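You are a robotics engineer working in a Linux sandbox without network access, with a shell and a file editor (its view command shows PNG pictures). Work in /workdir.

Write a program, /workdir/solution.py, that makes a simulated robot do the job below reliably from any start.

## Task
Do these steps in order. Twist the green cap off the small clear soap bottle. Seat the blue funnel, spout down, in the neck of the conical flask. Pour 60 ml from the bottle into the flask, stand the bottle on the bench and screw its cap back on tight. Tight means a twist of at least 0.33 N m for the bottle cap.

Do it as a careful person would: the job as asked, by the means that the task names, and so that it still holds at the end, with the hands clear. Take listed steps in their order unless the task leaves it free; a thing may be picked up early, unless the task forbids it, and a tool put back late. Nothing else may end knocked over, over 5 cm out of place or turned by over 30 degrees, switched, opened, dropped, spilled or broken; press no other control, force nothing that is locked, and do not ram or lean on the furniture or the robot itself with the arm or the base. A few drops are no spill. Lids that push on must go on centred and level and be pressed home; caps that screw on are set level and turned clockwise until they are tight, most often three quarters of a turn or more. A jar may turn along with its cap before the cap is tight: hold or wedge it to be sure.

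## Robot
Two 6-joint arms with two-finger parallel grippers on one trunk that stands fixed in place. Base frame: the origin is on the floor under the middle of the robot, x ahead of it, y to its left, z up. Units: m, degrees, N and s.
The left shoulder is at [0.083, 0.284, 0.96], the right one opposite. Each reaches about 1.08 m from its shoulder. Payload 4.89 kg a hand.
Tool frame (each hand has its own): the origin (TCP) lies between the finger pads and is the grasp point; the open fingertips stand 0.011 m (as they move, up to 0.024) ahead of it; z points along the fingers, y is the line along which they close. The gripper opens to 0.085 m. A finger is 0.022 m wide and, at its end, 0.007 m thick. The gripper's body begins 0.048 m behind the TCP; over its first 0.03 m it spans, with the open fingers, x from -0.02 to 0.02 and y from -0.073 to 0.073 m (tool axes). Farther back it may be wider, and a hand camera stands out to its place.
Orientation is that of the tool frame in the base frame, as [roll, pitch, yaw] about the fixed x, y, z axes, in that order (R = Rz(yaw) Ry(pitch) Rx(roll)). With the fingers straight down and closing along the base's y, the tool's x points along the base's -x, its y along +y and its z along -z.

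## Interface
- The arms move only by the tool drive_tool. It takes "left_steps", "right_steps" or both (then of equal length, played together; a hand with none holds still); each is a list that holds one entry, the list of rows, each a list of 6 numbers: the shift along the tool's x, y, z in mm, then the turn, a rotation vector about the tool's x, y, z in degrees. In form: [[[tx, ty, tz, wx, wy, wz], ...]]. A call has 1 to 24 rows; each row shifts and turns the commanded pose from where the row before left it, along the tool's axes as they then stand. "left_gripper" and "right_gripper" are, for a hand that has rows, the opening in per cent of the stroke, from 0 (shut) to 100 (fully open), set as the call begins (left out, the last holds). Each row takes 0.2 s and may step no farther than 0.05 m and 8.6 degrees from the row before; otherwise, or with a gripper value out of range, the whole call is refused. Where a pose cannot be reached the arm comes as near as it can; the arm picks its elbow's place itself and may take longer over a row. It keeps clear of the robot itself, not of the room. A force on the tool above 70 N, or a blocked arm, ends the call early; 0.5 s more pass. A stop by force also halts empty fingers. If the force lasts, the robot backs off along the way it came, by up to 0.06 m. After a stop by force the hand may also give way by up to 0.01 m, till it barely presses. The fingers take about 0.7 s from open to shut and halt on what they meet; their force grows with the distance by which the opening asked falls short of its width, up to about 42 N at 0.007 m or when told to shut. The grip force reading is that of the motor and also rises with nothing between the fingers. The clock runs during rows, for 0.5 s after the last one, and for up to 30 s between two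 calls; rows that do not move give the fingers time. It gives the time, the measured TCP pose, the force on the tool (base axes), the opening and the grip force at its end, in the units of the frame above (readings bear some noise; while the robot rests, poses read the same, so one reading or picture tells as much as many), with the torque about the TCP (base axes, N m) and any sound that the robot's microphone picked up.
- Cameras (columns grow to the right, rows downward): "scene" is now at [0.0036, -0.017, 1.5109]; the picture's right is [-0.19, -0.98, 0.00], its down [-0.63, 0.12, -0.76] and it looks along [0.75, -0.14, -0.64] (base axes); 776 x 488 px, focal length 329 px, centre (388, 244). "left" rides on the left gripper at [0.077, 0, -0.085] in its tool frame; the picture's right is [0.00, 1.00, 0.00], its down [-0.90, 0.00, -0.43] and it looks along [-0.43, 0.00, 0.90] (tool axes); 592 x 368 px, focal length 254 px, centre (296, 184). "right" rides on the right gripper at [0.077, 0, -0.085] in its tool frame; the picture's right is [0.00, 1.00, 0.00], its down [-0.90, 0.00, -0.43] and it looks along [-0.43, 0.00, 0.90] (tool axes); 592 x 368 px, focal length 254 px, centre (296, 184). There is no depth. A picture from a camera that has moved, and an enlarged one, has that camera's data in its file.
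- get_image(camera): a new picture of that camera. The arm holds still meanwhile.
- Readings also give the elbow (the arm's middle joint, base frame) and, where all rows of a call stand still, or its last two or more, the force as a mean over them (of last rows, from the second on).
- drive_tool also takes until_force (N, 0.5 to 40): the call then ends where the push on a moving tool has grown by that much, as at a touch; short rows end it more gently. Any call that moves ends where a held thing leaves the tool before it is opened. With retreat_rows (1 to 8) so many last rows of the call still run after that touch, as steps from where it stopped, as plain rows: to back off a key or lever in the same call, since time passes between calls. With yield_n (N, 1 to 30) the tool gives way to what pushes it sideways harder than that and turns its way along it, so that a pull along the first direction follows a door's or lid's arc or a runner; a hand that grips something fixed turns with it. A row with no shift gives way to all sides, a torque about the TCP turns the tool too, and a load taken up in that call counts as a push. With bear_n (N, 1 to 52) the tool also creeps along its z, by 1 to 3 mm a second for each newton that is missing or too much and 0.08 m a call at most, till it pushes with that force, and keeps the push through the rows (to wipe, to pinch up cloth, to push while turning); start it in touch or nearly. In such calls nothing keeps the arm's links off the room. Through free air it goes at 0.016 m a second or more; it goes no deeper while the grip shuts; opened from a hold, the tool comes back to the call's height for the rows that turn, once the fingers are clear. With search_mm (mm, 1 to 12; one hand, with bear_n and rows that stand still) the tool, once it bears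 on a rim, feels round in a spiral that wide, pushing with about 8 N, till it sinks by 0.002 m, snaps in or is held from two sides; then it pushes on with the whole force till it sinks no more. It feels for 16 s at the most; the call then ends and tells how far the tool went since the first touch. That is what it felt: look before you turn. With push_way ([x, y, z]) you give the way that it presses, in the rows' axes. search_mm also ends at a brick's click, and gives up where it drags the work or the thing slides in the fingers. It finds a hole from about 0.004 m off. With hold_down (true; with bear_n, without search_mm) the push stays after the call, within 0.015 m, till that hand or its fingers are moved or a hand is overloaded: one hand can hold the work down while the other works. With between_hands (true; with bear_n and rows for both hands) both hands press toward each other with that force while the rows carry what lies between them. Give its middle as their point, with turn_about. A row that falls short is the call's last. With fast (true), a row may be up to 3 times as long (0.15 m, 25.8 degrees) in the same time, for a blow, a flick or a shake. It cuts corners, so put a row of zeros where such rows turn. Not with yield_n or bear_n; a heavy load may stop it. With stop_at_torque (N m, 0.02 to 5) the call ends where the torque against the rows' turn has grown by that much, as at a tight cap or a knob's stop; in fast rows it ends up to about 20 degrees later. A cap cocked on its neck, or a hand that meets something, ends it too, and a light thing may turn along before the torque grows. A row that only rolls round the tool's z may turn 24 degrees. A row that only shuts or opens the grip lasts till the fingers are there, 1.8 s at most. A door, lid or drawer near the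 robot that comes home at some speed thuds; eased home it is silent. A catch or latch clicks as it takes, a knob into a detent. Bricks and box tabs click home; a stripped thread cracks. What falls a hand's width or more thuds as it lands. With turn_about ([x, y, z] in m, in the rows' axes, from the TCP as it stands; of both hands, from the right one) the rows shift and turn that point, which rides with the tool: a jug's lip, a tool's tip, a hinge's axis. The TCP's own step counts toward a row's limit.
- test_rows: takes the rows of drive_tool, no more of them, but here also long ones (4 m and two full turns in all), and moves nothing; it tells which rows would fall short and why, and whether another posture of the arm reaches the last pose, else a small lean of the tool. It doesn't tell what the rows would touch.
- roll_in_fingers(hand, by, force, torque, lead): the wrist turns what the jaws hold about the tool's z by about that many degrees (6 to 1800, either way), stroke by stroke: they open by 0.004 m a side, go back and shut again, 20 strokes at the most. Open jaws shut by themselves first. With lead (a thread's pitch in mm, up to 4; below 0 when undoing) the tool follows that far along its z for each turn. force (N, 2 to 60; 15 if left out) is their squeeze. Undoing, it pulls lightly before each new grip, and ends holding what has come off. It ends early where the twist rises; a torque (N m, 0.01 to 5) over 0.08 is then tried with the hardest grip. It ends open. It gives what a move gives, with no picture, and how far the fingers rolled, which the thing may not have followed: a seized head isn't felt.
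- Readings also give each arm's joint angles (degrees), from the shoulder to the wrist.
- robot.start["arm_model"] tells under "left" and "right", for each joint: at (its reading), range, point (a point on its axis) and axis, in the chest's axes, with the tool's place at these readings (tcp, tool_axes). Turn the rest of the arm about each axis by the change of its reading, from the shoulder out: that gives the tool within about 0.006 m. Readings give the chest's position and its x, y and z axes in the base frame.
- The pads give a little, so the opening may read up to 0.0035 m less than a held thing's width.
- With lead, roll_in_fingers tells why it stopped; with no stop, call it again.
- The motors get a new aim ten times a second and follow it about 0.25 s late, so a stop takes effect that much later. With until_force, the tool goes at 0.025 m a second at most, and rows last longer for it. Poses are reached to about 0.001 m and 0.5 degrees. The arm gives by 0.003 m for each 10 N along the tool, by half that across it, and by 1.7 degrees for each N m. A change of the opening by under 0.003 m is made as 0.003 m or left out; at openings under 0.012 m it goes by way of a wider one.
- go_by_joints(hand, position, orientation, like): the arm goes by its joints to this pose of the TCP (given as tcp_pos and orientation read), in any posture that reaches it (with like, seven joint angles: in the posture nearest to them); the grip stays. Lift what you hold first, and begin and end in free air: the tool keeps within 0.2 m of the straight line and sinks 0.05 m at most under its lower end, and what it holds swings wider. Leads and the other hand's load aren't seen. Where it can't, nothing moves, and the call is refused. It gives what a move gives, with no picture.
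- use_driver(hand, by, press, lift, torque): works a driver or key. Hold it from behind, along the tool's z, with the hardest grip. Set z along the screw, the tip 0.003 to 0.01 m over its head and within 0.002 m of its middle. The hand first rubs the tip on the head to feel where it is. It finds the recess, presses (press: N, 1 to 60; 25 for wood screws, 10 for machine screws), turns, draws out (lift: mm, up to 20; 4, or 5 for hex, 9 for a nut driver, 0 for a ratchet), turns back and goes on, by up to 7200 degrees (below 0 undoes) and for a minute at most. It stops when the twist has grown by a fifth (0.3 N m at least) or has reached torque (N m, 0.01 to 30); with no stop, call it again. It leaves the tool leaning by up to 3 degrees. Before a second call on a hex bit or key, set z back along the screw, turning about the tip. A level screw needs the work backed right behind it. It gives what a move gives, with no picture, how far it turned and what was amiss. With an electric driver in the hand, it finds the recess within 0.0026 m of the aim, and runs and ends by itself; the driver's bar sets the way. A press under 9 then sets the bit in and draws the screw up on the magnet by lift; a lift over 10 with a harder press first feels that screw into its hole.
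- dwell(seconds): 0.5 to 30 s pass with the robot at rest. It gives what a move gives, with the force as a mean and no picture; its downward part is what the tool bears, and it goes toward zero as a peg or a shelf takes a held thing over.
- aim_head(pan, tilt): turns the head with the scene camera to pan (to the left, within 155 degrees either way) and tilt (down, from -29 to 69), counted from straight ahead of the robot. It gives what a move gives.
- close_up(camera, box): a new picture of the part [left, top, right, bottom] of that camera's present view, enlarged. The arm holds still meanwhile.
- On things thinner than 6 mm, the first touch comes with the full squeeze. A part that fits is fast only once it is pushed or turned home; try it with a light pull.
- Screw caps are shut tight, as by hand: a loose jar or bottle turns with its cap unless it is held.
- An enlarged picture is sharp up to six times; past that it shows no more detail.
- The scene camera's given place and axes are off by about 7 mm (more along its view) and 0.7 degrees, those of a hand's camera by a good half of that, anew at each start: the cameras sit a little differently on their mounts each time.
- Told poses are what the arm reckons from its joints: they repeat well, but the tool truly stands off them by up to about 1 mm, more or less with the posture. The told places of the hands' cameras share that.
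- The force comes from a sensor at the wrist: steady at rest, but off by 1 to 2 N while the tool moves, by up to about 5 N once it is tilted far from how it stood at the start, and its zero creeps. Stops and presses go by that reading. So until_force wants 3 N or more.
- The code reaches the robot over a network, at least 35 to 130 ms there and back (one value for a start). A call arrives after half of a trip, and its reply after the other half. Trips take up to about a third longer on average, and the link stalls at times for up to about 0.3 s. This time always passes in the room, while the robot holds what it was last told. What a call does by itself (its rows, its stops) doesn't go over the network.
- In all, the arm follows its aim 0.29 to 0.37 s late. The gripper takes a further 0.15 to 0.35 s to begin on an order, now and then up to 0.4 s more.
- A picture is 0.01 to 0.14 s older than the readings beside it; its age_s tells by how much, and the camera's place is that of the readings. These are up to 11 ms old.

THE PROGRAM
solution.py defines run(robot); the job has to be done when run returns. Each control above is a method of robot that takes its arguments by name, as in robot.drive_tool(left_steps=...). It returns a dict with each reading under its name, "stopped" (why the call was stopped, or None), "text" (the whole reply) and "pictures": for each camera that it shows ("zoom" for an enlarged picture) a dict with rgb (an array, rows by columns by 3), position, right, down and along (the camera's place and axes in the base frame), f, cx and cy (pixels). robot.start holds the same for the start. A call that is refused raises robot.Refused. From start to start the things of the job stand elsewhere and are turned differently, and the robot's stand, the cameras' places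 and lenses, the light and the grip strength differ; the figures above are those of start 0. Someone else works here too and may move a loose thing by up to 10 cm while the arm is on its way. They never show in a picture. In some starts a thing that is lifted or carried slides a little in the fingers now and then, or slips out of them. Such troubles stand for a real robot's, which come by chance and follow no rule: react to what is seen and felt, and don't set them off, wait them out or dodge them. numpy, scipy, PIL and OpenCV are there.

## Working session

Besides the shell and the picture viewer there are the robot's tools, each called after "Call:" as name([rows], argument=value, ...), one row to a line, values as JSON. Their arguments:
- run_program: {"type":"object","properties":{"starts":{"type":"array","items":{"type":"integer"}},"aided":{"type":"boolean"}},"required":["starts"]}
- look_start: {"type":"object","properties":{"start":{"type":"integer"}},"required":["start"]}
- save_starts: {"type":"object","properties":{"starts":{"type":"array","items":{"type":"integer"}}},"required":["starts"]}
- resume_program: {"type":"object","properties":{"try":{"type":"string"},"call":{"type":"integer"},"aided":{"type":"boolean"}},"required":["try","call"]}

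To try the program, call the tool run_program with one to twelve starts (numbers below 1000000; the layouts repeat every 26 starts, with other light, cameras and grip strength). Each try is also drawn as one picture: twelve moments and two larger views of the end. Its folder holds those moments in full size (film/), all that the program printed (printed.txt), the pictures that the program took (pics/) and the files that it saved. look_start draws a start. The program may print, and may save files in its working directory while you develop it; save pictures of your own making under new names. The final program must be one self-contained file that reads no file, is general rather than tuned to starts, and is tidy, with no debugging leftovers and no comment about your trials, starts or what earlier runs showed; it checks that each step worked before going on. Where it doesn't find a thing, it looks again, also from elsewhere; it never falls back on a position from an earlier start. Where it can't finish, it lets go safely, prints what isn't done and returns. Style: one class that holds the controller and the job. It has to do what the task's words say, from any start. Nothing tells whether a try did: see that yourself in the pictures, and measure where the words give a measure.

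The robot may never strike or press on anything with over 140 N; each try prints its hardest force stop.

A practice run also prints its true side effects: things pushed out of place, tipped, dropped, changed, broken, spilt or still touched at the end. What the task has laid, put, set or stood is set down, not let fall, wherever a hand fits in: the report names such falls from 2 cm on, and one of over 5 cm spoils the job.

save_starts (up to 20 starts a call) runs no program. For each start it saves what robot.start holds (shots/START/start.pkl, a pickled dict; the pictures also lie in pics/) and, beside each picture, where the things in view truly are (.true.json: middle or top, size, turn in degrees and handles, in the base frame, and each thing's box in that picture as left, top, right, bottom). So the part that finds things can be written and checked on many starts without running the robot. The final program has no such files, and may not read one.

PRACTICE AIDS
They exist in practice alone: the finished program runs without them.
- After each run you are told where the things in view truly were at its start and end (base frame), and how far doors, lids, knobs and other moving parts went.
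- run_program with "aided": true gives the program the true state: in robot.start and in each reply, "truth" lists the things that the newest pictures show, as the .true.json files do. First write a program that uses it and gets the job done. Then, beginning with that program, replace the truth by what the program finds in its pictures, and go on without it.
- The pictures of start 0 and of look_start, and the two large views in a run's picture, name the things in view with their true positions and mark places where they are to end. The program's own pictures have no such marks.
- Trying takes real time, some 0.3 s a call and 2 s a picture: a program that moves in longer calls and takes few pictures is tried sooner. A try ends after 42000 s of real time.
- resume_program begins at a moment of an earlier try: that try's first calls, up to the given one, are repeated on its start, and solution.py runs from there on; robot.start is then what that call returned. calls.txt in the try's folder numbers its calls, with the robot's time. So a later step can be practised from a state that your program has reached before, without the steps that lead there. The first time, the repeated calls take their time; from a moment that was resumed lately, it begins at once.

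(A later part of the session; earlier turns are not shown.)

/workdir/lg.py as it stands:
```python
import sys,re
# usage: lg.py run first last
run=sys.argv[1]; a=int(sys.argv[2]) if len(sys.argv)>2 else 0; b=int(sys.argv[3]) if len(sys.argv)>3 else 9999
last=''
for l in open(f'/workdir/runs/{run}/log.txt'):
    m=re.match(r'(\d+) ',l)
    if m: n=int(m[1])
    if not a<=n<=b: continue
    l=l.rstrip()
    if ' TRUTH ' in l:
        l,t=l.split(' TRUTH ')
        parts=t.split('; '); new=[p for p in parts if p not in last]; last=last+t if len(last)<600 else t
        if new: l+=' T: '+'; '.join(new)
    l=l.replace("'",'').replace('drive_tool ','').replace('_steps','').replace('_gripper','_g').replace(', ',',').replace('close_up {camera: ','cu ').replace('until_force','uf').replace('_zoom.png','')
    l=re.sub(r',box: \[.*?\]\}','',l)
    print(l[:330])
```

```bash
cd /workdir && ls && python lg.py 017_start13 95 300 | grep -E "SIDE|DOSE|examine|err|left the" | cut -c1-260 | head -80
```

```text
__pycache__
dev.py
ed.py
ev.py
fake.py
fing.py
fing2.py
job.py
joint.py
lg.py
lib.py
mont.py
pics
runs
shots
solution.py
start0
summ.py
t.py
t2.py
t3.py
tmp
top.py
viz.py
vz.py
101    # SIDE start
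120    # examine bottle [-0.0001 -0.0006 -0.0004] 2.0 0.21
120    #    err [-0.7 -0.1  0.6] tilt 1.7 true 0
129    # examine bottle [-0.0071  0.0004 -0.0021] 3.1 0.44
129    #    err [-2.1  0.6  0.8] tilt 3.2 true 6
135    # SIDE 0
152    # examine bottle [ 0.0003 -0.0015 -0.0024] 1.3 0.17
152    #    err [-0.5  0.2  1.2] tilt 1.6 true 0
161    # examine bottle [-0.0002  0.001  -0.0028] 6.4 0.47
161    #    err [ 3.4 -1.5  0.2] tilt 60.6 true 60
161    # DOSE 77.8 8 content 200 meant 14 now 0
169    # examine bottle [-0.0009  0.0007  0.0006] 1.3 0.5
169    #    err [ 2.9 -1.3 -0.5] tilt 63.3 true 63
169    # DOSE 80.1 8 content 180.1 meant 14 now 0
177    # examine bottle [-0.0002  0.0001 -0.0001] 0.1 0.56
177    #    err [ 2.8 -0.7 -1.3] tilt 65.4 true 65
177    # DOSE 82.4 8 content 159.9 meant 14 now 0
185    # examine bottle [ 0.0001 -0.0005 -0.0006] 0.7 0.51
185    #    err [ 2.8 -0.6 -0.5] tilt 68.2 true 68
185    # DOSE 84.7 8 content 139.5 meant 14 now 35.504449508074195
191    # examine bottle [-0.0049  0.0001  0.0007] 7.2 0.44
191    #    err [-2.2  0.8 -0.2] tilt 7.3 true 10
197    # SIDE 14
210 {left: 23} t=359.5 p=[0.716,0.0624,0.9682] F=[0.7,0.6,-0.8] T=[0.0,-0.1,-0.17] w=0.0079/1.1 q=[101.0,30.6,-75.0,-2.0] >> [stopped in row 5 (left hand): the held thing left the tool; the commanded pose is now the measured one]
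```

```bash
cd /workdir && wc -l job.py && sed -n 1,480p job.py
```

```text
1338 job.py
"""Uncap the soap bottle, seat the funnel in the flask, pour 60 ml through it and cap the bottle again."""
from contextlib import contextmanager
from types import SimpleNamespace

import cv2
import numpy as np
from numpy.linalg import norm
from scipy.ndimage import map_coordinates
from scipy.spatial.distance import cdist
from scipy.spatial.transform import Rotation

AHEAD, LEFT, UP = np.eye(3)
BENCH = 0.8
SIDE = {'left': -1, 'right': 1}
OTHER = {'left': 'right', 'right': 'left'}

# The things are bodies of revolution: (radius, height) along their own axes, in m.
SHAPES = {
    'bottle': [(0, 0), (0.0303, 0), (0.0303, 0.0955), (0.0145, 0.12), (0.0145, 0.138), (0, 0.138)],
    'cap': [(0, 0), (0.01835, 0), (0.01835, 0.017), (0, 0.017)],
    'funnel': [(0, 0), (0.0571, 0), (0.0571, 0.006), (0.0082, 0.0708), (0.0052, 0.125), (0, 0.125)],
    'flask': [(0, 0), (0.0372, 0), (0.0416, 0.0075), (0.0188, 0.1003), (0.0188, 0.135), (0, 0.135)],
}
FLASK_INSIDE = np.array([(0.0323, 0.003), (0.0394, 0.0072), (0.0165, 0.1)])
# What the bottle keeps (ml) when it is tipped by so many degrees.
CAPACITY = np.array([(60, 252), (70, 220), (74, 195), (78, 163), (86, 92), (90, 58), (96, 19), (104, 0)])
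WANTED = 60
MENISCUS = 0.0005
CAP_SEAT = 0.1228
FUNNEL_SEAT = 0.1995
STEADY_GRIP = 0.062
POUR_GRIP = 0.042
CAP_GRIP = 0.025
THREAD = 3
PINCH = 29
ROOMY = 0.03
DARK, GREEN, BLUE, WATERY = range(4)
TINT = {'bottle': WATERY, 'flask': DARK, 'cap': GREEN, 'funnel': BLUE}

# A hand camera's nominal place and axes in the tool frame, and the edges of an open finger (mm)
# by which its real mounting is measured: from, to, and the way to the darker side.
EYE = np.array([0.077, 0, -0.085])
EYE_AXES = np.array([[0, -0.90276, -0.43017], [1, 0, 0], [0, -0.43017, 0.90276]])
FINGER_EDGES = np.array([
    [(11, 45.2, 8.36), (11, 48.4, 8.36), (0, 0, -1)],
    [(6, 42.68, 11.6), (-5, 42.68, 11.6), (0, 0, -1)],
    [(-10.82, 42.68, 1.4), (-10.82, 42.66, -25.6), (1, 0, 0)],
    [(11, 44.24, 4.4), (11, 44.22, -26.6), (0, -1, 0)],
    [(11, 49.36, -5.6), (11, 49.35, -25.6), (0, 1, 0)],
    [(11, 46.2, -29), (11, 48.6, -29), (0, 0, -1)]]) / 1000

# Balls (x, y, z, radius) that wrap the gripper's body, its camera and the last wrist link.
HAND_BALLS = np.array([
    (0, 0.05, -0.062, 0.025), (0, -0.05, -0.062, 0.025), (0, 0, -0.066, 0.024), (0, 0, -0.095, 0.041),
    (0, 0, -0.13, 0.041), (0, 0, -0.165, 0.042), (0, 0, -0.2, 0.044), (0, 0, -0.242, 0.047),
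    (0, 0, -0.265, 0.044), (0.084, 0, -0.102, 0.026), (0.053, 0, -0.102, 0.015)])


class SoapJob:
    """Controller for the two arms and the job that they do."""

    def __init__(self, robot):
        self.robot = robot
        self.read = robot.start
        self.model = robot.start.get('arm_model')
        self.lens = dict(robot.start.get('pictures') or {})
        self.mount = {camera: (np.zeros(3), np.eye(3)) for camera in ('scene', 'left', 'right')}
        self.things = {}
        self.doubt = {}
        self.held = {'left': None, 'right': None}
        self.capped = True
        self.seated = False
        self.edge = 0.5
        self.machine = None
        self.tab = None
        self.poured = 0
        self.content = 200

    # ------------------------------------------------------------------ geometry

    @staticmethod
    def unit(v):
        return np.asarray(v, float) / norm(v)

    def turn(self, axis, degrees):
        return Rotation.from_rotvec(self.unit(axis) * np.radians(degrees)).as_matrix()

    def angle(self, a, b):
        return np.degrees(np.arctan2(norm(np.cross(a, b)), a @ b))

    def frame(self, axis, toward):
        """Axes whose z is `axis` and whose x leans to `toward`."""
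        z = self.unit(axis)
        y = self.unit(np.cross(z, toward))
        return np.column_stack([np.cross(y, z), y, z])

    def aim(self, azimuth, pitch, roll=0):
        """Tool axes with the fingers pitched down; at roll 0 the camera hangs below them."""
        return self.turn(UP, azimuth) @ self.turn(LEFT, 90 + pitch) @ self.turn(UP, roll)

    def level(self, azimuth):
        return self.turn(UP, azimuth) @ AHEAD

    def where(self, name):
        """Origin and axis of a thing, in the base frame."""
        if name == 'cap' and self.capped:
            origin, axis = self.where('bottle')
            return origin + CAP_SEAT * axis, axis
        if name == 'funnel' and self.seated:
            return self.things['flask'][0] + FUNNEL_SEAT * UP, -UP
        for hand, load in self.held.items():
            if load and load.name == name:
                p, R = self.pose(hand)
                return p + R @ load.origin, R @ load.axis
        return self.things[name]

    def put(self, name, origin, axis):
        """Notes where a thing has been seen."""
        if name == 'cap' and self.capped:
            name, origin = 'bottle', origin - CAP_SEAT * axis
        if name == 'funnel' and self.seated:
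            name, origin, axis = 'flask', np.r_[origin[:2], BENCH], UP
        for hand, load in self.held.items():
            if load and load.name == name:
                p, R = self.pose(hand)
                load.origin, load.axis = R.T @ (origin - p), R.T @ axis
                return
        self.things[name] = (origin, axis)

    def middle(self, name):
        origin, axis = self.where(name)
        return origin + axis * SHAPES[name][-1][1] / 2

    # ------------------------------------------------------------------ the arms' reach and room

    def pose(self, hand):
        angles = self.read[hand + '_orientation']
        return np.array(self.read[hand + '_tcp_pos']), Rotation.from_euler('xyz', angles, degrees=True).as_matrix()

    def flip(self, hand):
        """1 in the wrist's usual posture; -1 in the one that keeps it over level fingers."""
        return 1 if self.read[hand + '_joint angles'][5] > 0 else -1

    def base(self, hand):
        return np.array(self.read['chest position']) + self.model[hand]['point'][0]

    def bearing(self, hand, p):
        way = p - self.base(hand)
        return np.degrees(np.arctan2(way[1], way[0]))

    def posture(self, hand, p, R, flip):
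        """Joint angles and link directions for a tool pose; `fits` tells if the arm can take it."""
        side, z = SIDE[hand], R[:, 2]
        wrist = p - 0.242 * z - self.base(hand)
        heading = np.arctan2(wrist[1], wrist[0]) - side * np.arcsin(min(1, 0.134 / norm(wrist[:2])))
        out = np.array([np.cos(heading), np.sin(heading), 0])
        across = np.array([-out[1], out[0], 0])
        link = -flip * self.unit(np.cross(across, z))
        far, high = (wrist - 0.1 * link) @ out, wrist[2] - 0.1 * link[2]
        elbow = np.arccos(np.clip((far ** 2 + high ** 2 - 0.425 ** 2 - 0.392 ** 2) / (2 * 0.425 * 0.392), -1, 1))
        lean = np.arctan2(far, high) - np.arctan2(0.392 * np.sin(elbow), 0.425 + 0.392 * np.cos(elbow))
        joints = np.degrees([side * heading, lean, 0, elbow, lean + elbow - np.arctan2(link @ out, link[2]) + np.pi / 2,
                             flip * np.arccos(np.clip(side * across @ z, -1, 1)),
                             side * np.arctan2(link @ R[:, 1], -link @ R[:, 0])])
        joints[4] = (joints[4] + 76) % 360 - 76
        low, top = np.array(self.model[hand]['range']).T
        spare = np.array([3, 3, 0, 6, 3, 3, 2])
        fits = np.all((joints >= low + spare) & (joints <= top - spare)) and abs(joints[5]) > 12
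        return SimpleNamespace(joints=joints, fits=fits, link=link, inward=side * across,
                               elbow=self.base(hand) + 0.425 * (np.sin(lean) * out + np.cos(lean) * UP))

    def hand_balls(self, hand, width=None):
        """Balls round the gripper, in its tool frame."""
        half = (self.read[hand + '_width'] if width is None else width) / 2
        ahead = 0.013 * (1 - (half / 0.0426) ** 3)
        fingers = [(0, s * (half + y), z + ahead, r) for s in (1, -1)
                   for y, z, r in ((0.004, 0, 0.012), (0.008, -0.018, 0.014), (0.016, -0.038, 0.018))]
        return np.vstack([fingers, HAND_BALLS])

    def load_balls(self, hand):
        """Small balls on the skin of what a hand holds, in its tool frame."""
        load = self.held[hand]
        if not load:
            return np.zeros((0, 4))
        radius, height = np.array(SHAPES[load.name][1:-1]).T
        heights = np.linspace(0, height[-1], 7)
        x, y, z = self.frame(load.axis, LEFT + 0.3 * AHEAD).T
        ring = np.array([np.cos(a) * x + np.sin(a) * y for a in np.arange(10) * np.pi / 5])
        skin = load.origin + heights[:, None, None] * z + np.interp(heights, height, radius)[:, None, None] * ring
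        return np.c_[skin.reshape(-1, 3), np.full(70, 0.004)]

    def arm_balls(self, hand, p, R, arm, width=None):
        """Balls round the whole arm in the base frame."""
        tool = self.hand_balls(hand, width)
        knee = p - 0.242 * R[:, 2] - 0.1 * arm.link
        balls = [(*(knee + 0.05 * arm.link), 0.042), (*(knee - 0.02 * arm.link), 0.046)]
        balls += [(*(knee - k * arm.inward), 0.044) for k in (0.05, 0.1, 0.145)]
        balls += [(*(arm.elbow + t * (knee - 0.127 * arm.inward - arm.elbow)), 0.046) for t in np.arange(0.15, 1, 0.14)]
        balls += [(*(arm.elbow + k * arm.inward), 0.07) for k in (0.03, 0.14)]
        balls += [(*(arm.elbow + t * (self.base(hand) - arm.elbow) + 0.138 * arm.inward), 0.06) for t in (0.2, 0.4, 0.6)]
        return np.vstack([np.c_[p + tool[:, :3] @ R.T, tool[:, 3]], balls])

    def standing_balls(self, hand):
        p, R = self.pose(hand)
        return self.arm_balls(hand, p, R, self.posture(hand, p, R, self.flip(hand)))

    def swept_balls(self, hand, poses, flip, width=None):
        """Balls round an arm and round its load over these poses; None if one is out of reach."""
        arms, loads = [], []
        load = self.load_balls(hand)
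        for p, R in poses:
            arm = self.posture(hand, p, R, flip)
            if not arm.fits:
                return None
            arms.append(self.arm_balls(hand, p, R, arm, width))
            loads.append(np.c_[p + load[:, :3] @ R.T, load[:, 3]])
        return np.vstack(arms), np.vstack(arms + loads)

    @staticmethod
    def apart(some, others):
        return (cdist(some[:, :3], others[:, :3]) - some[:, 3:] - others[:, 3]).min()

    def gap(self, name, points):
        """Distance of points from a thing; below zero inside it."""
        origin, axis = self.where(name)
        shape = np.array(SHAPES[name], float)
        height = (points - origin) @ axis
        flat = np.c_[norm(points - origin - height[:, None] * axis, axis=1), height]
        start, run = shape[:-1], np.diff(shape, axis=0)
        t = np.clip(((flat[:, None] - start) * run).sum(2) / (run ** 2).sum(1), 0, 1)
        distance = norm(flat[:, None] - start - t[..., None] * run, axis=2).min(1)
        inside = flat[:, 0] < np.interp(height, shape[1:-1, 1], shape[1:-1, 0], 0, 0)
        return np.where(inside, -distance, distance)

    def room(self, hand, poses, flip=None, skip=(), width=None):
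        """Least clearance of an arm and its load over these poses; -1 if one is out of reach."""
        swept = self.swept_balls(hand, poses, flip or self.flip(hand), width)
        if swept is None:
            return -1
        arms, balls = swept
        centres, radii = balls[:, :3], balls[:, 3]
        over_bench = np.hypot(np.maximum(self.edge - arms[:, 0], 0), np.maximum(arms[:, 2] - BENCH, 0)) - arms[:, 3]
        gaps = [over_bench + np.where(arms[:, 3] < 0.015, 0.03, 0.02)]
        if self.machine is not None:
            outside = np.c_[self.machine - centres[:, :2], centres[:, 2] - BENCH - 0.2]
            gaps.append(norm(np.maximum(outside, 0), axis=1) - radii)
        in_hand = [item.name for item in (self.held[hand],) if item]
        gaps += [self.gap(name, centres) - radii for name in self.things if name not in (*skip, *in_hand)]
        if self.seated and self.tab is not None and 'funnel' not in skip:
            gaps.append(norm(centres - self.where('funnel')[0] - 0.066 * self.tab, axis=1) - radii - 0.013)
        if 'arm' not in skip:
            gaps.append(self.apart(balls, self.standing_balls(OTHER[hand])))
        return min(g.min() for g in gaps)

    def line(self, hand, start, end, flip=None, step=0.04, swing=7):
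        """Poses along a straight way on which the last joint turns evenly, so that it never winds up."""
        (p0, R0), (p1, R1) = start, end
        flip = flip or self.flip(hand)
        roll0, roll1 = (self.posture(hand, p, R, flip).joints[6] for p, R in (start, end))
        normal = np.cross(R0[:, 2], R1[:, 2]) + 1e-9 * R0[:, 0]
        bend = self.angle(R0[:, 2], R1[:, 2])
        count = int(max(norm(p1 - p0) / step, bend / swing, abs(roll1 - roll0) / swing)) + 1
        while True:
            poses = [start]
            for t in np.arange(1, count) / count:
                p, R = p0 + t * (p1 - p0), self.turn(normal, t * bend) @ R0
                roll = roll0 + t * (roll1 - roll0) - self.posture(hand, p, R, flip).joints[6]
                poses.append((p, R @ self.turn(UP, SIDE[hand] * roll)))
            poses.append(end)
            worst = min(np.trace(a[1].T @ b[1]) for a, b in zip(poses, poses[1:]))
            if np.degrees(np.arccos(np.clip((worst - 1) / 2, -1, 1))) < swing + 1 or count > 150:
                return poses[1:]
            count = int(count * 1.3) + 1

    def chain(self, hand, stops, flip=None, **pace):
        return [pose for a, b in zip(stops, stops[1:]) for pose in self.line(hand, a, b, flip, **pace)]

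    def cruise(self, hand, p, R, flip=None, extra=0):
        """The pose over `p` from which on the hand and its load pass above the things, drawn in if need be."""
        flip = flip or self.flip(hand)
        load = self.load_balls(hand)
        balls = self.arm_balls(hand, p, R, self.posture(hand, p, R, flip))[:22]
        balls = np.vstack([balls, np.c_[p + load[:, :3] @ R.T, load[:, 3]]])
        rise = BENCH + 0.17 + extra - (balls[:, 2] - balls[:, 3]).min()
        high = p + UP * max(rise, 0)
        for _ in range(12):
            if rise <= 0 or self.posture(hand, high, R, flip).joints[3] > 16:
                break
            high = high - 0.01 * self.level(self.bearing(hand, p))
        return high, R

    # ------------------------------------------------------------------ moving

    def call(self, control, **arguments):
        try:
            reply = getattr(self.robot, control)(**arguments)
        except self.robot.Refused as refusal:
            raise RuntimeError(f'{control} was refused: {refusal}')
        if 'left_tcp_pos' in reply:
            self.read = reply
        return reply

    def follow(self, hand, poses, opening=None, **options):
        """Drives a hand through poses. Returns True if a touch that was asked for ended it."""
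        p, R = self.pose(hand)
        for first in range(0, len(poses), 24):
            rows = []
            for p1, R1 in poses[first:first + 24]:
                rows.append([*map(float, R.T @ (p1 - p) * 1000),
                             *map(float, Rotation.from_matrix(R.T @ R1).as_rotvec(degrees=True))])
                p, R = p1, R1
            if opening is not None:
                options[hand + '_gripper'] = opening
            stopped = self.call('drive_tool', **{hand + '_steps': [rows]}, **options)['stopped']
            self.check_loads()
            if stopped and ('until_force' in options or 'search_mm' in options):
                return True
            if stopped:
                raise RuntimeError(f'the {hand} arm stopped: {stopped}')
        reached, turned = self.pose(hand)
        if norm(reached - p) > 0.015 or self.angle(turned[:, 2], R[:, 2]) > 5:
            raise RuntimeError(f'the {hand} arm fell short')
        return False

    def check_loads(self):
        for hand, load in self.held.items():
            if load and load.width > 0.005 and self.read[hand + '_width'] < load.width - 0.004:
                self.things[load.name] = self.where(load.name)
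                self.held[hand] = None
                raise RuntimeError(f'the {load.name} slipped out of the {hand} hand')

    def go(self, hand, p, R=None, step=0.03, swing=6, **options):
        here = self.pose(hand)
        return self.follow(hand, self.line(hand, here, (p, here[1] if R is None else R), step=step, swing=swing), **options)

    def trim(self, hand, p, R):
        """Takes out what is left of the error after a move."""
        for _ in range(2):
            at, turned = self.pose(hand)
            if norm(at - p) < 0.0007 and Rotation.from_matrix(turned.T @ R).magnitude() < 0.009:
                break
            self.follow(hand, [(p, R)] * 2)

    def creep(self, hand, p, R=None, force=6):
        """A slow move that is not meant to touch anything."""
        if self.go(hand, p, R, step=0.005, until_force=force):
            raise RuntimeError(f'the {hand} hand met something')

    def travel(self, hand, p, R, opening=None):
        """Goes up, across above the things, and down to a pose."""
        here, goal = self.pose(hand), (p, R)
        pace = dict(step=0.03, swing=6) if self.held[hand] else {}
        tight = [max(0, ROOMY - self.room(hand, [end])) for end in (here, goal)]
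        best, most = None, 0.004
        for extra, inward in [(extra, inward) for inward in (0, 0.1, 0.2) for extra in (0, 0.06, 0.12, 0.2)]:
            rise, descent = self.cruise(hand, *here, extra=extra), self.cruise(hand, *goal, extra=extra)
            detour = [(q - inward * AHEAD, S) for q, S in (rise, descent) if inward]
            legs = [self.chain(hand, stops, **pace) for stops in ([here, rise], [rise, *detour, descent], [descent, goal])]
            room = min(self.room(hand, leg) + min(allowance, 0.05) for leg, allowance in zip(legs, (tight[0], 0, tight[1])))
            if room > most:
                best, most = sum(legs, []), room
            if most > ROOMY - 0.004:
                break
        if best is None:
            raise RuntimeError(f'no free way for the {hand} arm')
        self.follow(hand, best, opening)

    def lookout(self, hand, flip):
        side = SIDE[hand]
        return np.array([0.55, -0.36 * side, 1.2]), self.aim(30 * side, 42) if flip > 0 else self.aim(20 * side, 15, 180)

    def park(self, hand, flip=None):
        """Takes a hand to its lookout beside the work, and there into the wrist posture asked for."""
        p, R = self.lookout(hand, self.flip(hand))
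        at, turned = self.pose(hand)
        if norm(at - p) > 0.01 or np.trace(turned.T @ R) < 2.99:
            self.travel(hand, p, R)
        if not self.held[hand] and self.read[hand + '_width'] < 0.08:
            self.fingers(hand, 100)
        if flip and flip != self.flip(hand):
            p, R = self.lookout(hand, flip)
            self.call('go_by_joints', hand=hand, position=p.tolist(),
                      orientation=Rotation.from_matrix(R).as_euler('xyz', degrees=True).tolist(),
                      like=self.posture(hand, p, R, flip).joints.tolist())
            if flip != self.flip(hand):
                raise RuntimeError(f'the {hand} wrist did not turn over')

    def fingers(self, hand, opening):
        self.follow(hand, [self.pose(hand)] * 2, opening)
        return self.read[hand + '_width']

    def take(self, hand, name, least, most):
        """Shuts the fingers on a thing and checks its width."""
        origin, axis = self.where(name)
        width = self.fingers(hand, 0)
        if not least <= width <= most:
            raise RuntimeError(f'the {hand} fingers shut to {width:.4f} m, not on the {name}')
        p, R = self.pose(hand)
        load = SimpleNamespace(name=name, origin=R.T @ (origin - p), axis=R.T @ axis, width=width)
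        if width > 0.012:
            load.origin[1] -= (load.origin - load.origin @ load.axis * load.axis)[1]
        self.held[hand] = load

    def let_go(self, hand, opening):
        load = self.held[hand]
        p, R = self.pose(hand)
        self.things[load.name] = (p + R @ load.origin, R @ load.axis)
        self.held[hand] = None
        self.doubt.clear()
        self.fingers(hand, opening)

    # ------------------------------------------------------------------ seeing

    def camera(self, name, picture=None):
        """A camera's true place and axes, and its picture in the tints that bring out the things."""
        shift, twist = self.mount[name]
        told = picture or self.lens[name]
        axes = np.column_stack([told['right'], told['down'], told['along']])
        eye = np.array(told['position'])
        if name != 'scene':
            p, R = self.pose(name)
            eye, axes = p + R @ EYE, axes if picture else R @ EYE_AXES
        view = SimpleNamespace(name=name, eye=eye + axes @ shift, axes=axes @ twist, f=told['f'], rgb=told['rgb'],
                               centre=np.array([told['cx'], told['cy']]), size=np.array(told['rgb'].shape[1::-1]))
        if picture:
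            red, green, blue = np.log(cv2.GaussianBlur(told['rgb'].astype(np.float32), (0, 0), 0.8) + 12).transpose(2, 0, 1)
            light = red + green + blue
            view.blinds = np.vstack([self.standing_balls(hand)[:6 if hand == name else None] for hand in SIDE])
            view.tints = np.stack([-light / 0.24, (green - (red + blue) / 2) / 0.12, (blue - red) / 0.25,
                                   (blue + green - 2 * red) / 0.07 - light / 0.5])
            view.blurred = {1: view.tints}
        return view

    @staticmethod
    def project(view, points):
        seen = (points - view.eye) @ view.axes
        return view.centre + view.f * seen[..., :2] / np.maximum(seen[..., 2:], 1e-3)

    def picture(self, name, box=None):
        if box is None:
            picture = self.call('get_image', camera=name)['pictures'][name]
            self.lens[name] = picture
        else:
            picture = self.call('close_up', camera=name, box=[int(v) for v in box])['pictures']['zoom']
        return self.camera(name, picture)

    def close_up(self, name, point, radius):
        """An enlarged picture of a ball of space, or None if that camera does not see it."""
        view = self.camera(name)
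        depth = (point - view.eye) @ view.axes[:, 2]
        centre = self.project(view, point)
        if depth < 0.03 or np.any(centre < 5) or np.any(centre > view.size - 5):
            return None
        stretch = norm(point - view.eye) / depth
        half = np.clip(view.f * radius * stretch / depth, view.size[1] / 12, view.size[1] / 2) * view.size / view.size[1]
        corner = np.clip(centre - half, 0, view.size - 2 * half)
        return self.picture(name, [*corner, *(corner + 2 * half)])

    @staticmethod
    def behind(balls, eye, points):
        """For each point, whether one of the balls stands between it and the eye."""
        ways = points - eye
        t = np.clip(ways @ (balls[:, :3] - eye).T / (ways ** 2).sum(1)[:, None], 0, 1)
        return np.any(norm(eye + t[..., None] * ways[:, None] - balls[:, :3], axis=2) < 0.7 * balls[:, 3], axis=1)

    def hidden(self, name, point):
        """Whether an arm stands between a camera and a point."""
        balls = np.vstack([self.standing_balls(hand) for hand in SIDE if hand != name])
        return self.behind(balls, self.camera(name).eye, point[None])[0]

    def outline(self, name, origin, axis, eye):
        """Points and outward normals of a thing's outline as seen from `eye`, and the tint that shows it."""
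        r, s = np.array(SHAPES[name]).T
        high = (eye - origin) @ axis
        x, y, _ = self.frame(axis, eye - origin).T
        far = (eye - origin) @ x
        length = np.hypot(np.diff(r), np.diff(s))
        out, up = np.diff(s) / length, -np.diff(r) / length
        step = length.sum() / 70
        marks = []
```

```bash
cd /workdir && sed -n 480,860p job.py
```

```text
        marks = []
        for i in range(len(length)):
            cosine = (out[i] * r[i] + up[i] * (s[i] - high)) / (out[i] * far + 1e-12)
            if abs(cosine) < 1:
                count = max(1, int(length[i] / step))
                marks += [(r[i] + t * (r[i + 1] - r[i]), s[i] + t * (s[i + 1] - s[i]), sign * np.arccos(cosine), out[i], up[i])
                          for t in (np.arange(count) + 0.5) / count for sign in (1, -1)]
            if i and out[i - 1] * up[i] > up[i - 1] * out[i]:
                for a in np.linspace(0, 2 * np.pi, max(12, int(2 * np.pi * r[i] / step)), endpoint=False):
                    before, after = (out[j] * (r[i] - far * np.cos(a)) + up[j] * (s[i] - high) for j in (i - 1, i))
                    if before * after < 0:
                        marks.append((r[i], s[i], a, abs(after) * out[i - 1] + abs(before) * out[i],
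                                      abs(after) * up[i - 1] + abs(before) * up[i]))
        radius, height, around, outward, upward = np.array(marks).T[..., None]
        radial = np.cos(around) * x + np.sin(around) * y
        points, normals = origin + radius * radial + height * axis, outward * radial + upward * axis
        rays = (points - eye) / norm(points - eye, axis=1)[:, None]
        probes = points[:, None] + np.linspace(-1, 1, 61)[:, None] * s[-1] * rays[:, None] - origin
        along = probes @ axis
        covered = norm(probes - along[..., None] * axis, axis=2) < np.interp(along, s[1:-1], r[1:-1], 0, 0) - 0.0004
        free = ~covered.any(1)
        if name == 'bottle':
            # The label hides its middle, and lower down the liquid shows better than the wall round it.
            free &= abs(height[:, 0] - 0.044) > 0.031
            points = points - (height < 0.044) * (0.002 * radial - 0.0045 * (height == 0) * axis)
        return points[free], normals[free], np.full(free.sum(), TINT[name])

    @staticmethod
    def flat_normals(view, normals):
        flat = normals @ view.axes[:, :2]
        return flat / norm(flat, axis=1)[:, None]

    def scan(self, view, marks, shifts, blur=1.0):
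        """How well edge marks fit the picture when they are moved by each of the shifts."""
        points, normals, tints = marks
        blur = round(2 * blur) / 2
        if blur not in view.blurred:
            view.blurred[blur] = np.stack([cv2.GaussianBlur(tint, (0, 0), blur * 0.7) for tint in view.tints])
        images = view.blurred[blur]
        normals = self.flat_normals(view, normals) * (blur + 0.3)
        pixels = self.project(view, points + shifts[:, None])
        inner, outer = (np.clip((pixels + sign * normals).astype(int), 0, view.size - 1) for sign in (-1, 1))
        rise = images[tints, inner[..., 1], inner[..., 0]] - images[tints, outer[..., 1], outer[..., 0]]
        return np.clip(rise, -1, 1).mean(1)

    def edges(self, view, marks, reach):
        """For each mark: how far out (m) the picture's edge lies, how clear it is, a pixel's size, and if it is in sight."""
        points, normals, tints = marks
        pixel = ((points - view.eye) @ view.axes[:, 2]).clip(0.01) / view.f
        span = np.clip(reach / np.median(pixel), 2, 60)
        steps = np.arange(-np.ceil(span) - 1.5, np.ceil(span) + 2, 0.5)
        start = self.project(view, points)
        spots = start[:, None] + self.flat_normals(view, normals)[:, None] * steps[:, None] - 0.5
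        values = np.zeros(spots.shape[:2])
        for tint in set(tints):
            chosen = tints == tint
            values[chosen] = map_coordinates(view.tints[tint], spots[chosen].T[::-1], order=1, mode='nearest').T
        rise, steps = values[:, :-6] - values[:, 6:], steps[3:-3]
        peak = (np.sign(rise) * np.sqrt(abs(rise)) * np.exp(-0.4 * (steps / span) ** 2)).argmax(1).clip(1, len(steps) - 2)
        rows = np.arange(len(peak))
        for _ in range(2):
            peak = (peak + np.stack([rise[rows, peak + k] for k in (-1, 0, 1)]).argmax(0) - 1).clip(1, len(steps) - 2)
        before, at, after = (rise[rows, peak + k] for k in (-1, 0, 1))
        offset = steps[peak] + 0.5 * np.clip((before - after) / (2 * np.minimum(before - 2 * at + after, -1e-6)), -1, 1)
        seen = np.all((start > 3) & (start < view.size - 3), axis=1) & ~self.behind(view.blinds, view.eye, points)
        slant = norm(normals @ view.axes[:, :2], axis=1) / norm(normals, axis=1)
        return offset * pixel * slant, np.clip(at, 0, 1) * seen, pixel, seen

    def align(self, views, marks_from, pivot, axes, spread, reach, start=np.zeros(3)):
        """Moves a rigid model until its edge marks lie on the pictures' edges.

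        `spread` is how far it may be expected to shift (m) along `axes` and to turn (degrees) about them.
        Returns the shift, the rotation about the pivot, and for each view the share of marks that fit."""
        scale = np.r_[spread[:3], np.radians(spread[3:])]
        state = np.r_[axes.T @ start, 0, 0, 0] / np.maximum(scale, 1e-9)
        for narrowing in (1, 0.7, 0.4, 0.25, 0.15, 0.1, 0.1):
            shift = axes @ (state * scale)[:3]
            rotation = Rotation.from_rotvec(axes @ (state * scale)[3:]).as_matrix()
            slopes, misses, trusts, tolerances, shares = [], [], [], [], []
            for view in views:
                points, normals, tints = marks_from(rotation.T @ (view.eye - pivot - shift) + pivot)
                arms = (points - pivot) @ rotation.T
                normals = normals @ rotation.T / norm(normals, axis=1)[:, None]
                miss, clear, pixel, seen = self.edges(view, (pivot + shift + arms, normals, tints), reach * narrowing)
                fitting = (abs(miss) < np.maximum(1.3 * pixel, 0.0006 * len(views))) * np.clip(2 * clear, 0, 1)
                shares.append(fitting.mean() / max(seen.mean(), 0.6))
                slopes.append(np.c_[normals @ axes, np.cross(arms, normals) @ axes] * scale)
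                misses.append(miss)
                trusts.append(clear / (pixel + 0.0005 * pixel * view.f) ** 2)
                tolerances.append(np.maximum(0.7 * pixel, 0.35 * reach * narrowing))
            slope, miss, trust, tolerance = map(np.concatenate, (slopes, misses, trusts, tolerances))
            change = np.zeros(6)
            for _ in range(5):
                weight = trust / (1 + ((miss - slope @ change) / tolerance) ** 2) ** 2
                change = np.linalg.solve(slope.T @ (slope * weight[:, None]) + np.eye(6), slope.T @ (weight * miss) - state)
            state = state + change
        return axes @ (state * scale)[:3], Rotation.from_rotvec(axes @ (state * scale)[3:]).as_matrix(), shares

    def remount(self, view, marks_from, shifts, spread, reach, blur):
        """Corrects a camera's mounting so that things whose places are known appear where they are."""
        start = shifts[self.scan(view, marks_from(view.eye), shifts, blur).argmax()]
        shift, rotation, (share,) = self.align([view], marks_from, view.eye, view.axes, spread, reach, start)
        if share > 0.45:
            old_shift, old_twist = self.mount[view.name]
            self.mount[view.name] = (old_shift - old_twist @ view.axes.T @ rotation.T @ shift,
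                                     old_twist @ view.axes.T @ rotation.T @ view.axes)
        return share > 0.45

    def calibrate_hand(self, hand):
        """Measures a hand camera's mounting from the open fingers in its picture."""
        view = self.picture(hand, [136, 168, 456, 367])
        view.blinds = view.blinds[:0]
        p, R = self.pose(hand)
        R = view.axes @ self.mount[hand][1].T @ EYE_AXES.T
        lines = np.vstack([FINGER_EDGES, FINGER_EDGES * [1, -1, 1]]) @ R.T
        first, last, darker = (np.repeat(lines[:, i], 8, axis=0) for i in range(3))
        points = p + first + np.tile(np.linspace(0, 1, 8), len(lines))[:, None] * (last - first)

        def marks_from(eye):
            normals = np.cross(points - eye, last - first)
            return points, -np.sign((normals * darker).sum(1))[:, None] * normals, np.full(len(points), DARK)

        shifts = np.mgrid[-13:14, -11:12, -15:16].reshape(3, -1).T / 1000 @ R.T
        return self.remount(view, marks_from, shifts, [0.004] * 3 + [0.25] * 3, 0.001, 3)

    def standing(self, name, spot):
        """Origin and axis of a thing that stands in its present way at a spot of the bench."""
        if name == 'funnel' and self.seated:
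            return np.r_[spot[:2], BENCH + FUNNEL_SEAT], -UP
        return np.r_[spot[:2], BENCH + CAP_SEAT * (name == 'cap' and self.capped)], UP

    def search(self, view, name, around, span):
        """The likeliest spots for a standing thing within `span` of a spot, best first."""
        found = []
        step = 0.003
        block = np.mgrid[-10:10, -10:10, 0:1].reshape(3, -1).T * step
        for dx in np.arange(-span[0], span[0] + 0.03, 20 * step):
            for dy in np.arange(-span[1], span[1] + 0.03, 20 * step):
                origin, axis = self.standing(name, around[:2] + [dx, dy])
                centre = self.project(view, origin)
                if np.all((centre > -20) & (centre < view.size + 20)):
                    blur = max(1, 0.002 * view.f / norm(origin - view.eye))
                    scores = self.scan(view, self.outline(name, origin, axis, view.eye), block, blur)
                    found.append((scores.max(), origin + block[scores.argmax()]))
        spots = []
        for score, spot in sorted(found, key=lambda item: -item[0]):
            if score > 0.2 and all(norm(spot - earlier) > 0.02 for earlier in spots):
                spots.append(spot)
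        return spots[:4]

    def confirm(self, camera, name, spot, doubt=0.006):
        """Looks closely at a spot; gives the exact origin of the thing if it stands there."""
        origin, axis = self.standing(name, spot)
        radius, height = np.max(SHAPES[name], axis=0)
        centre = origin + axis * height / 2
        view = None if self.hidden(camera, centre) else self.close_up(camera, centre, np.hypot(radius, height / 2) + doubt)
        if view is None:
            return None
        count = int(doubt / 0.0015)
        shifts = np.mgrid[-count:count + 1, -count:count + 1, 0:1].reshape(3, -1).T * 0.0015
        blur = max(1, 0.001 * view.f / norm(centre - view.eye))
        start = shifts[self.scan(view, self.outline(name, origin, axis, view.eye), shifts, blur).argmax()]
        shift, _, (share,) = self.align([view], lambda eye: self.outline(name, origin, axis, eye), origin, np.eye(3),
                                        [0.02, 0.02, 0, 0, 0, 0], 0.003, start)
        self.note('confirm', camera, name, (origin + shift).round(4), round(share, 2))
        return origin + shift if share > 0.5 else None

    def note(self, *what):
        pass

    def overview(self):
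        return self.close_up('scene', np.array([0.92, 0.02, BENCH + 0.03]), 0.36)

    def by_distance(self, point):
        return sorted(self.mount, key=lambda camera: norm(self.camera(camera).eye - point))

    def find(self, name, cameras=None):
        """Finds a standing thing from where the cameras are now: at its last place, else anywhere."""
        known = name in self.things or (name == 'cap' and 'bottle' in self.things)
        around = self.where(name)[0] if known else np.array([0.9, 0, BENCH])
        cameras = cameras or self.by_distance(around)
        for camera in cameras if known else ():
            origin = self.confirm(camera, name, around, 0.009)
            if origin is not None:
                return self.sighted(camera, name, origin)
        for camera in cameras:
            view = self.overview() if camera == 'scene' else self.picture(camera)
            for spot in self.search(view, name, around, (0.15, 0.15) if known else (0.3, 0.48)):
                origin = self.confirm(camera, name, spot)
                if origin is not None and self.vacant(name, origin):
                    return self.sighted(camera, name, origin)
        return False

    def sighted(self, camera, name, origin):
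        """Takes a sighting over, unless it only bears out a sharper one. From very near, the bottle's depth is vague."""
        distance = norm(self.camera(camera).eye - origin)
        doubt = 0.006 if camera == 'scene' or (name == 'bottle' and distance < 0.185) else 0.003 * distance
        if doubt <= self.doubt.get(name, 1) or norm(origin - self.where(name)[0]) > 0.002 + 2 * doubt:
            self.doubt[name] = doubt
            self.put(name, *self.standing(name, origin))
        return True

    def vacant(self, name, origin):
        """Whether no other known thing stands at this place."""
        own = 'bottle' if name == 'cap' and self.capped else name
        return all(norm(self.where(other)[0][:2] - origin[:2]) > 0.04 for other in self.things if other != own)

    def map_bench(self, view):
        """Finds the bench's front edge and the near corner of the blue machine in the head camera's picture."""
        x, y = np.arange(0.45, 1.25, 0.003), np.arange(-0.35, 0.7, 0.003)

        def from_above(tint, height):
            pixels = self.project(view, np.stack(np.broadcast_arrays(x[:, None], y, height), -1)) - 0.5
            return cv2.remap(view.tints[tint], *pixels.astype(np.float32).transpose(2, 0, 1), cv2.INTER_LINEAR,
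                             borderMode=cv2.BORDER_REPLICATE)

        darkness = np.median(from_above(DARK, BENCH)[:, y < 0.25], axis=1)
        darker = darkness > np.median(darkness[(x > 0.8) & (x < 1.1)]) + 4
        self.edge = x[darker & (x < 0.85)].max(initial=0.5) + 0.01
        blueness = from_above(BLUE, BENCH + 0.012)
        blue = (blueness > np.median(blueness[x > self.edge]) + 1.6) & (x[:, None] > self.edge + 0.03)
        count, labels, stats, _ = cv2.connectedComponentsWithStats(
            cv2.morphologyEx(blue.astype(np.uint8), cv2.MORPH_OPEN, np.ones((5, 5))))
        for label in range(1, count):
            if stats[label, cv2.CC_STAT_AREA] * 0.003 ** 2 > 0.025:
                rows, columns = np.nonzero(labels == label)
                self.machine = np.array([np.percentile(x[rows], 0.5), np.percentile(y[columns], 0.3)])

    def survey(self):
        """Calibrates the cameras and finds the things, the bench's edge and the machine."""
        self.call('aim_head', pan=0, tilt=38)
        for hand in SIDE:
            self.go(hand, *self.lookout(hand, 1), step=0.04, swing=7, opening=100)
        self.call('dwell', seconds=0.5)
        for hand in SIDE:
            if not self.calibrate_hand(hand):
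                raise RuntimeError('no calibration')
        self.picture('scene')
        exact = {}
        for name in ('funnel', 'cap', 'flask'):
            if not self.find(name, ['scene']):
                raise RuntimeError(f'the {name} was not found')
            for camera in self.by_distance(self.where(name)[0])[:2]:
                origin = self.confirm(camera, name, self.where(name)[0], 0.036)
                if origin is not None:
                    exact[name] = origin
                    self.put(name, origin, UP)
                    break
        view = self.overview()

        def marks_from(eye):
            return [np.concatenate(part) for part in zip(*(self.outline(n, o, UP, eye) for n, o in exact.items()))]

        shifts = np.mgrid[-26:27, -26:27].reshape(2, -1).T * 0.0015 @ view.axes[:, :2].T
        ok = self.remount(view, marks_from, shifts, [0.004, 0.004, 0.008, 0.45, 0.45, 0.45], 0.008, 2)
        self.note('scene calibrated', ok, list(exact))
        self.map_bench(self.picture('scene'))

    def locate(self, name):
        """Finds a standing thing, if need be after the arms have drawn back to look from elsewhere."""
        mark = 'cap' if name == 'bottle' and self.capped else name
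        if self.find(mark):
            return self.where(name)[0]
        for hand in SIDE:
            if not self.held[hand]:
                self.park(hand)
        if not self.find(mark):
            raise RuntimeError(f'the {name} was not found')
        return self.where(name)[0]

    def views_of(self, name, cameras, margin):
        radius, height = np.max(SHAPES[name], axis=0)
        centre = self.middle(name)
        views = [self.close_up(camera, centre, np.hypot(radius, height / 2) + margin)
                 for camera in cameras if not self.hidden(camera, centre)]
        return [view for view in views if view]

    def refine(self, name, views, origin, axis, shift, tilt):
        """Fits a thing's place and lean to pictures; gives them, and the best share of its outline that fits."""
        height = SHAPES[name][-1][1]
        pivot = origin + axis * height / 2
        move, rotation, shares = self.align(views, lambda eye: self.outline(name, origin, axis, eye), pivot,
                                            self.frame(axis, LEFT + 0.3 * AHEAD), [shift] * 3 + [tilt, tilt, 0],
                                            shift + np.radians(tilt) * height / 2)
        self.note('refine', name, move.round(4), round(self.angle(axis, rotation @ axis), 2), np.round(shares, 2))
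        return pivot + move + rotation @ (origin - pivot), rotation @ axis, max(shares)

    def examine(self, hand, cameras=None):
        """Measures how a thing lies in a hand, where it may have slid and swung between the pads."""
        name = self.held[hand].name
        views = self.views_of(name, cameras or [hand, OTHER[hand], 'scene'], 0.012)
        if not views:
            return False
        origin, axis = self.where(name)
        p, R = self.pose(hand)
        slides = np.mgrid[-8:9, 0:1, -8:9].reshape(3, -1).T * 0.002 @ R.T
        best = (-np.inf, origin, axis)
        for swing in range(-20, 21, 2):
            turned = self.turn(R[:, 1], swing)
            guess = p + turned @ (origin - p), turned @ axis
            scores = -0.004 * abs(swing) - 5 * norm(slides, axis=1)
            for view in views:
                blur = max(1, 0.0013 * view.f / norm(origin - view.eye))
                scores += self.scan(view, self.outline(name, *guess, view.eye), slides, blur) / len(views)
            if scores.max() > best[0]:
                best = (scores.max(), guess[0] + slides[scores.argmax()], guess[1])
        *found, share = self.refine(name, views, *best[1:], 0.002, 1.5)
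        self.note('examine', name, (R.T @ (found[0] - origin)).round(4), round(self.angle(axis, found[1]), 1), round(best[0], 2))
        if share > 0.4:
            self.put(name, *found)
        return share > 0.4

    # ------------------------------------------------------------------ picking and placing

    def choose(self, hand, flip, options, skip=(), width=None):
        """Of (cost, poses) options, the one with the most clearance for its cost, as (merit, poses)."""
        best = (-1, None)
        for cost, poses in sorted(options, key=lambda option: option[0]):
            if ROOMY - cost <= best[0]:
                break
            room = self.room(hand, poses, flip, skip, width)
            if room > 0.004:
                descent = self.line(hand, poses[0], self.cruise(hand, *poses[0], flip), flip, step=0.05)
                room = min(room, ROOMY, self.room(hand, descent, flip, skip, width))
                stretch = max(0, 25 - min(self.posture(hand, p, R, flip).joints[3] for p, R in poses))
                if room > 0.004 and room - cost - 0.0005 * stretch > best[0]:
                    best = (room - cost - 0.0005 * stretch, poses)
        return best

    @staticmethod
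    def run_in(p, R, length):
        return [(p - back * R[:, 2], R) for back in (length, length / 2, 0)]

    def bottle_grasp(self, hand, origin, height=STEADY_GRIP):
        """Level fingers round the bottle's body."""
        p = np.r_[origin[:2], BENCH + height]
        options = []
        for swing in range(-72, 73, 6):
            R = self.aim(self.bearing(hand, p) + swing, 7, 180)
            options += [(0.0001 * abs(swing) + 0.15 * (0.07 - length), self.run_in(p - 0.006 * R[:, 2], R, length))
                        for length in (0.07, 0.02)]
        return self.choose(hand, -1, options, ('bottle', 'arm'), 0.085)

    def cap_grasp(self, hand, origin, facing=None):
        """Upright fingers round the cap, with the camera looking toward `facing` if that can be."""
        p = origin + CAP_GRIP * UP
        facing = self.bearing(hand, p) if facing is None else facing
        options = [(0.0001 * abs(swing), self.run_in(p, self.aim(facing + swing, 90), 0.06)) for swing in range(-90, 91, 15)]
        return self.choose(hand, 1, options, ('cap', 'bottle', 'arm') if origin[2] > BENCH + 0.1 else ('cap', 'arm'), 0.06)

    def slanting_grasp(self, hand, name, origin):
        """Slanting fingers round the top of a standing thing: the funnel's spout, the bottle's neck or the cap."""
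        height, back = {'funnel': (0.103, 0.005), 'bottle': (0.135, 0.009), 'cap': (0.014, 0.011)}[name]
        p = np.r_[origin[:2], BENCH + height]
        options = []
        for pitch in (65, 55) if name == 'cap' else (45, 55, 35):
            for swing in range(-70, 71, 10):
                for roll in (0,) if name == 'funnel' else (0, 180):
                    R = self.aim(self.bearing(hand, p) + swing, pitch, roll)
                    options.append((0.0001 * abs(swing) + 0.0003 * abs(pitch - 45) + 0.00002 * roll,
                                    self.run_in(p - back * R[:, 2], R, 0.07)))
        return self.choose(hand, 1, options, (name, 'arm'), 0.06)

    def reach_for(self, hand, name, flip, grasp_at, opening):
        """Brings the open fingers round a standing thing, and looks again at each stage in case it was moved."""
        if self.flip(hand) != flip:
            self.park(hand, flip)
        for _ in range(5):
            planned = self.where(name)[0]
            poses = grasp_at(planned)[1]
            if poses is None:
                raise RuntimeError(f'no room for the {hand} hand at the {name}')
            for stage, (p, R) in enumerate((self.cruise(hand, *poses[0]), poses[0], poses[-1])):
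                shift, here = self.where(name)[0] - planned, self.pose(hand)
                if stage == 0:
                    self.travel(hand, p, R, opening)
                elif stage == 1 and norm(p - poses[-1][0]) > 0.05:
                    self.go(hand, p + shift, R)
                elif self.go(hand, p + shift, R, step=0.005, until_force=4):
                    self.go(hand, *here)
                    self.locate(name)
```

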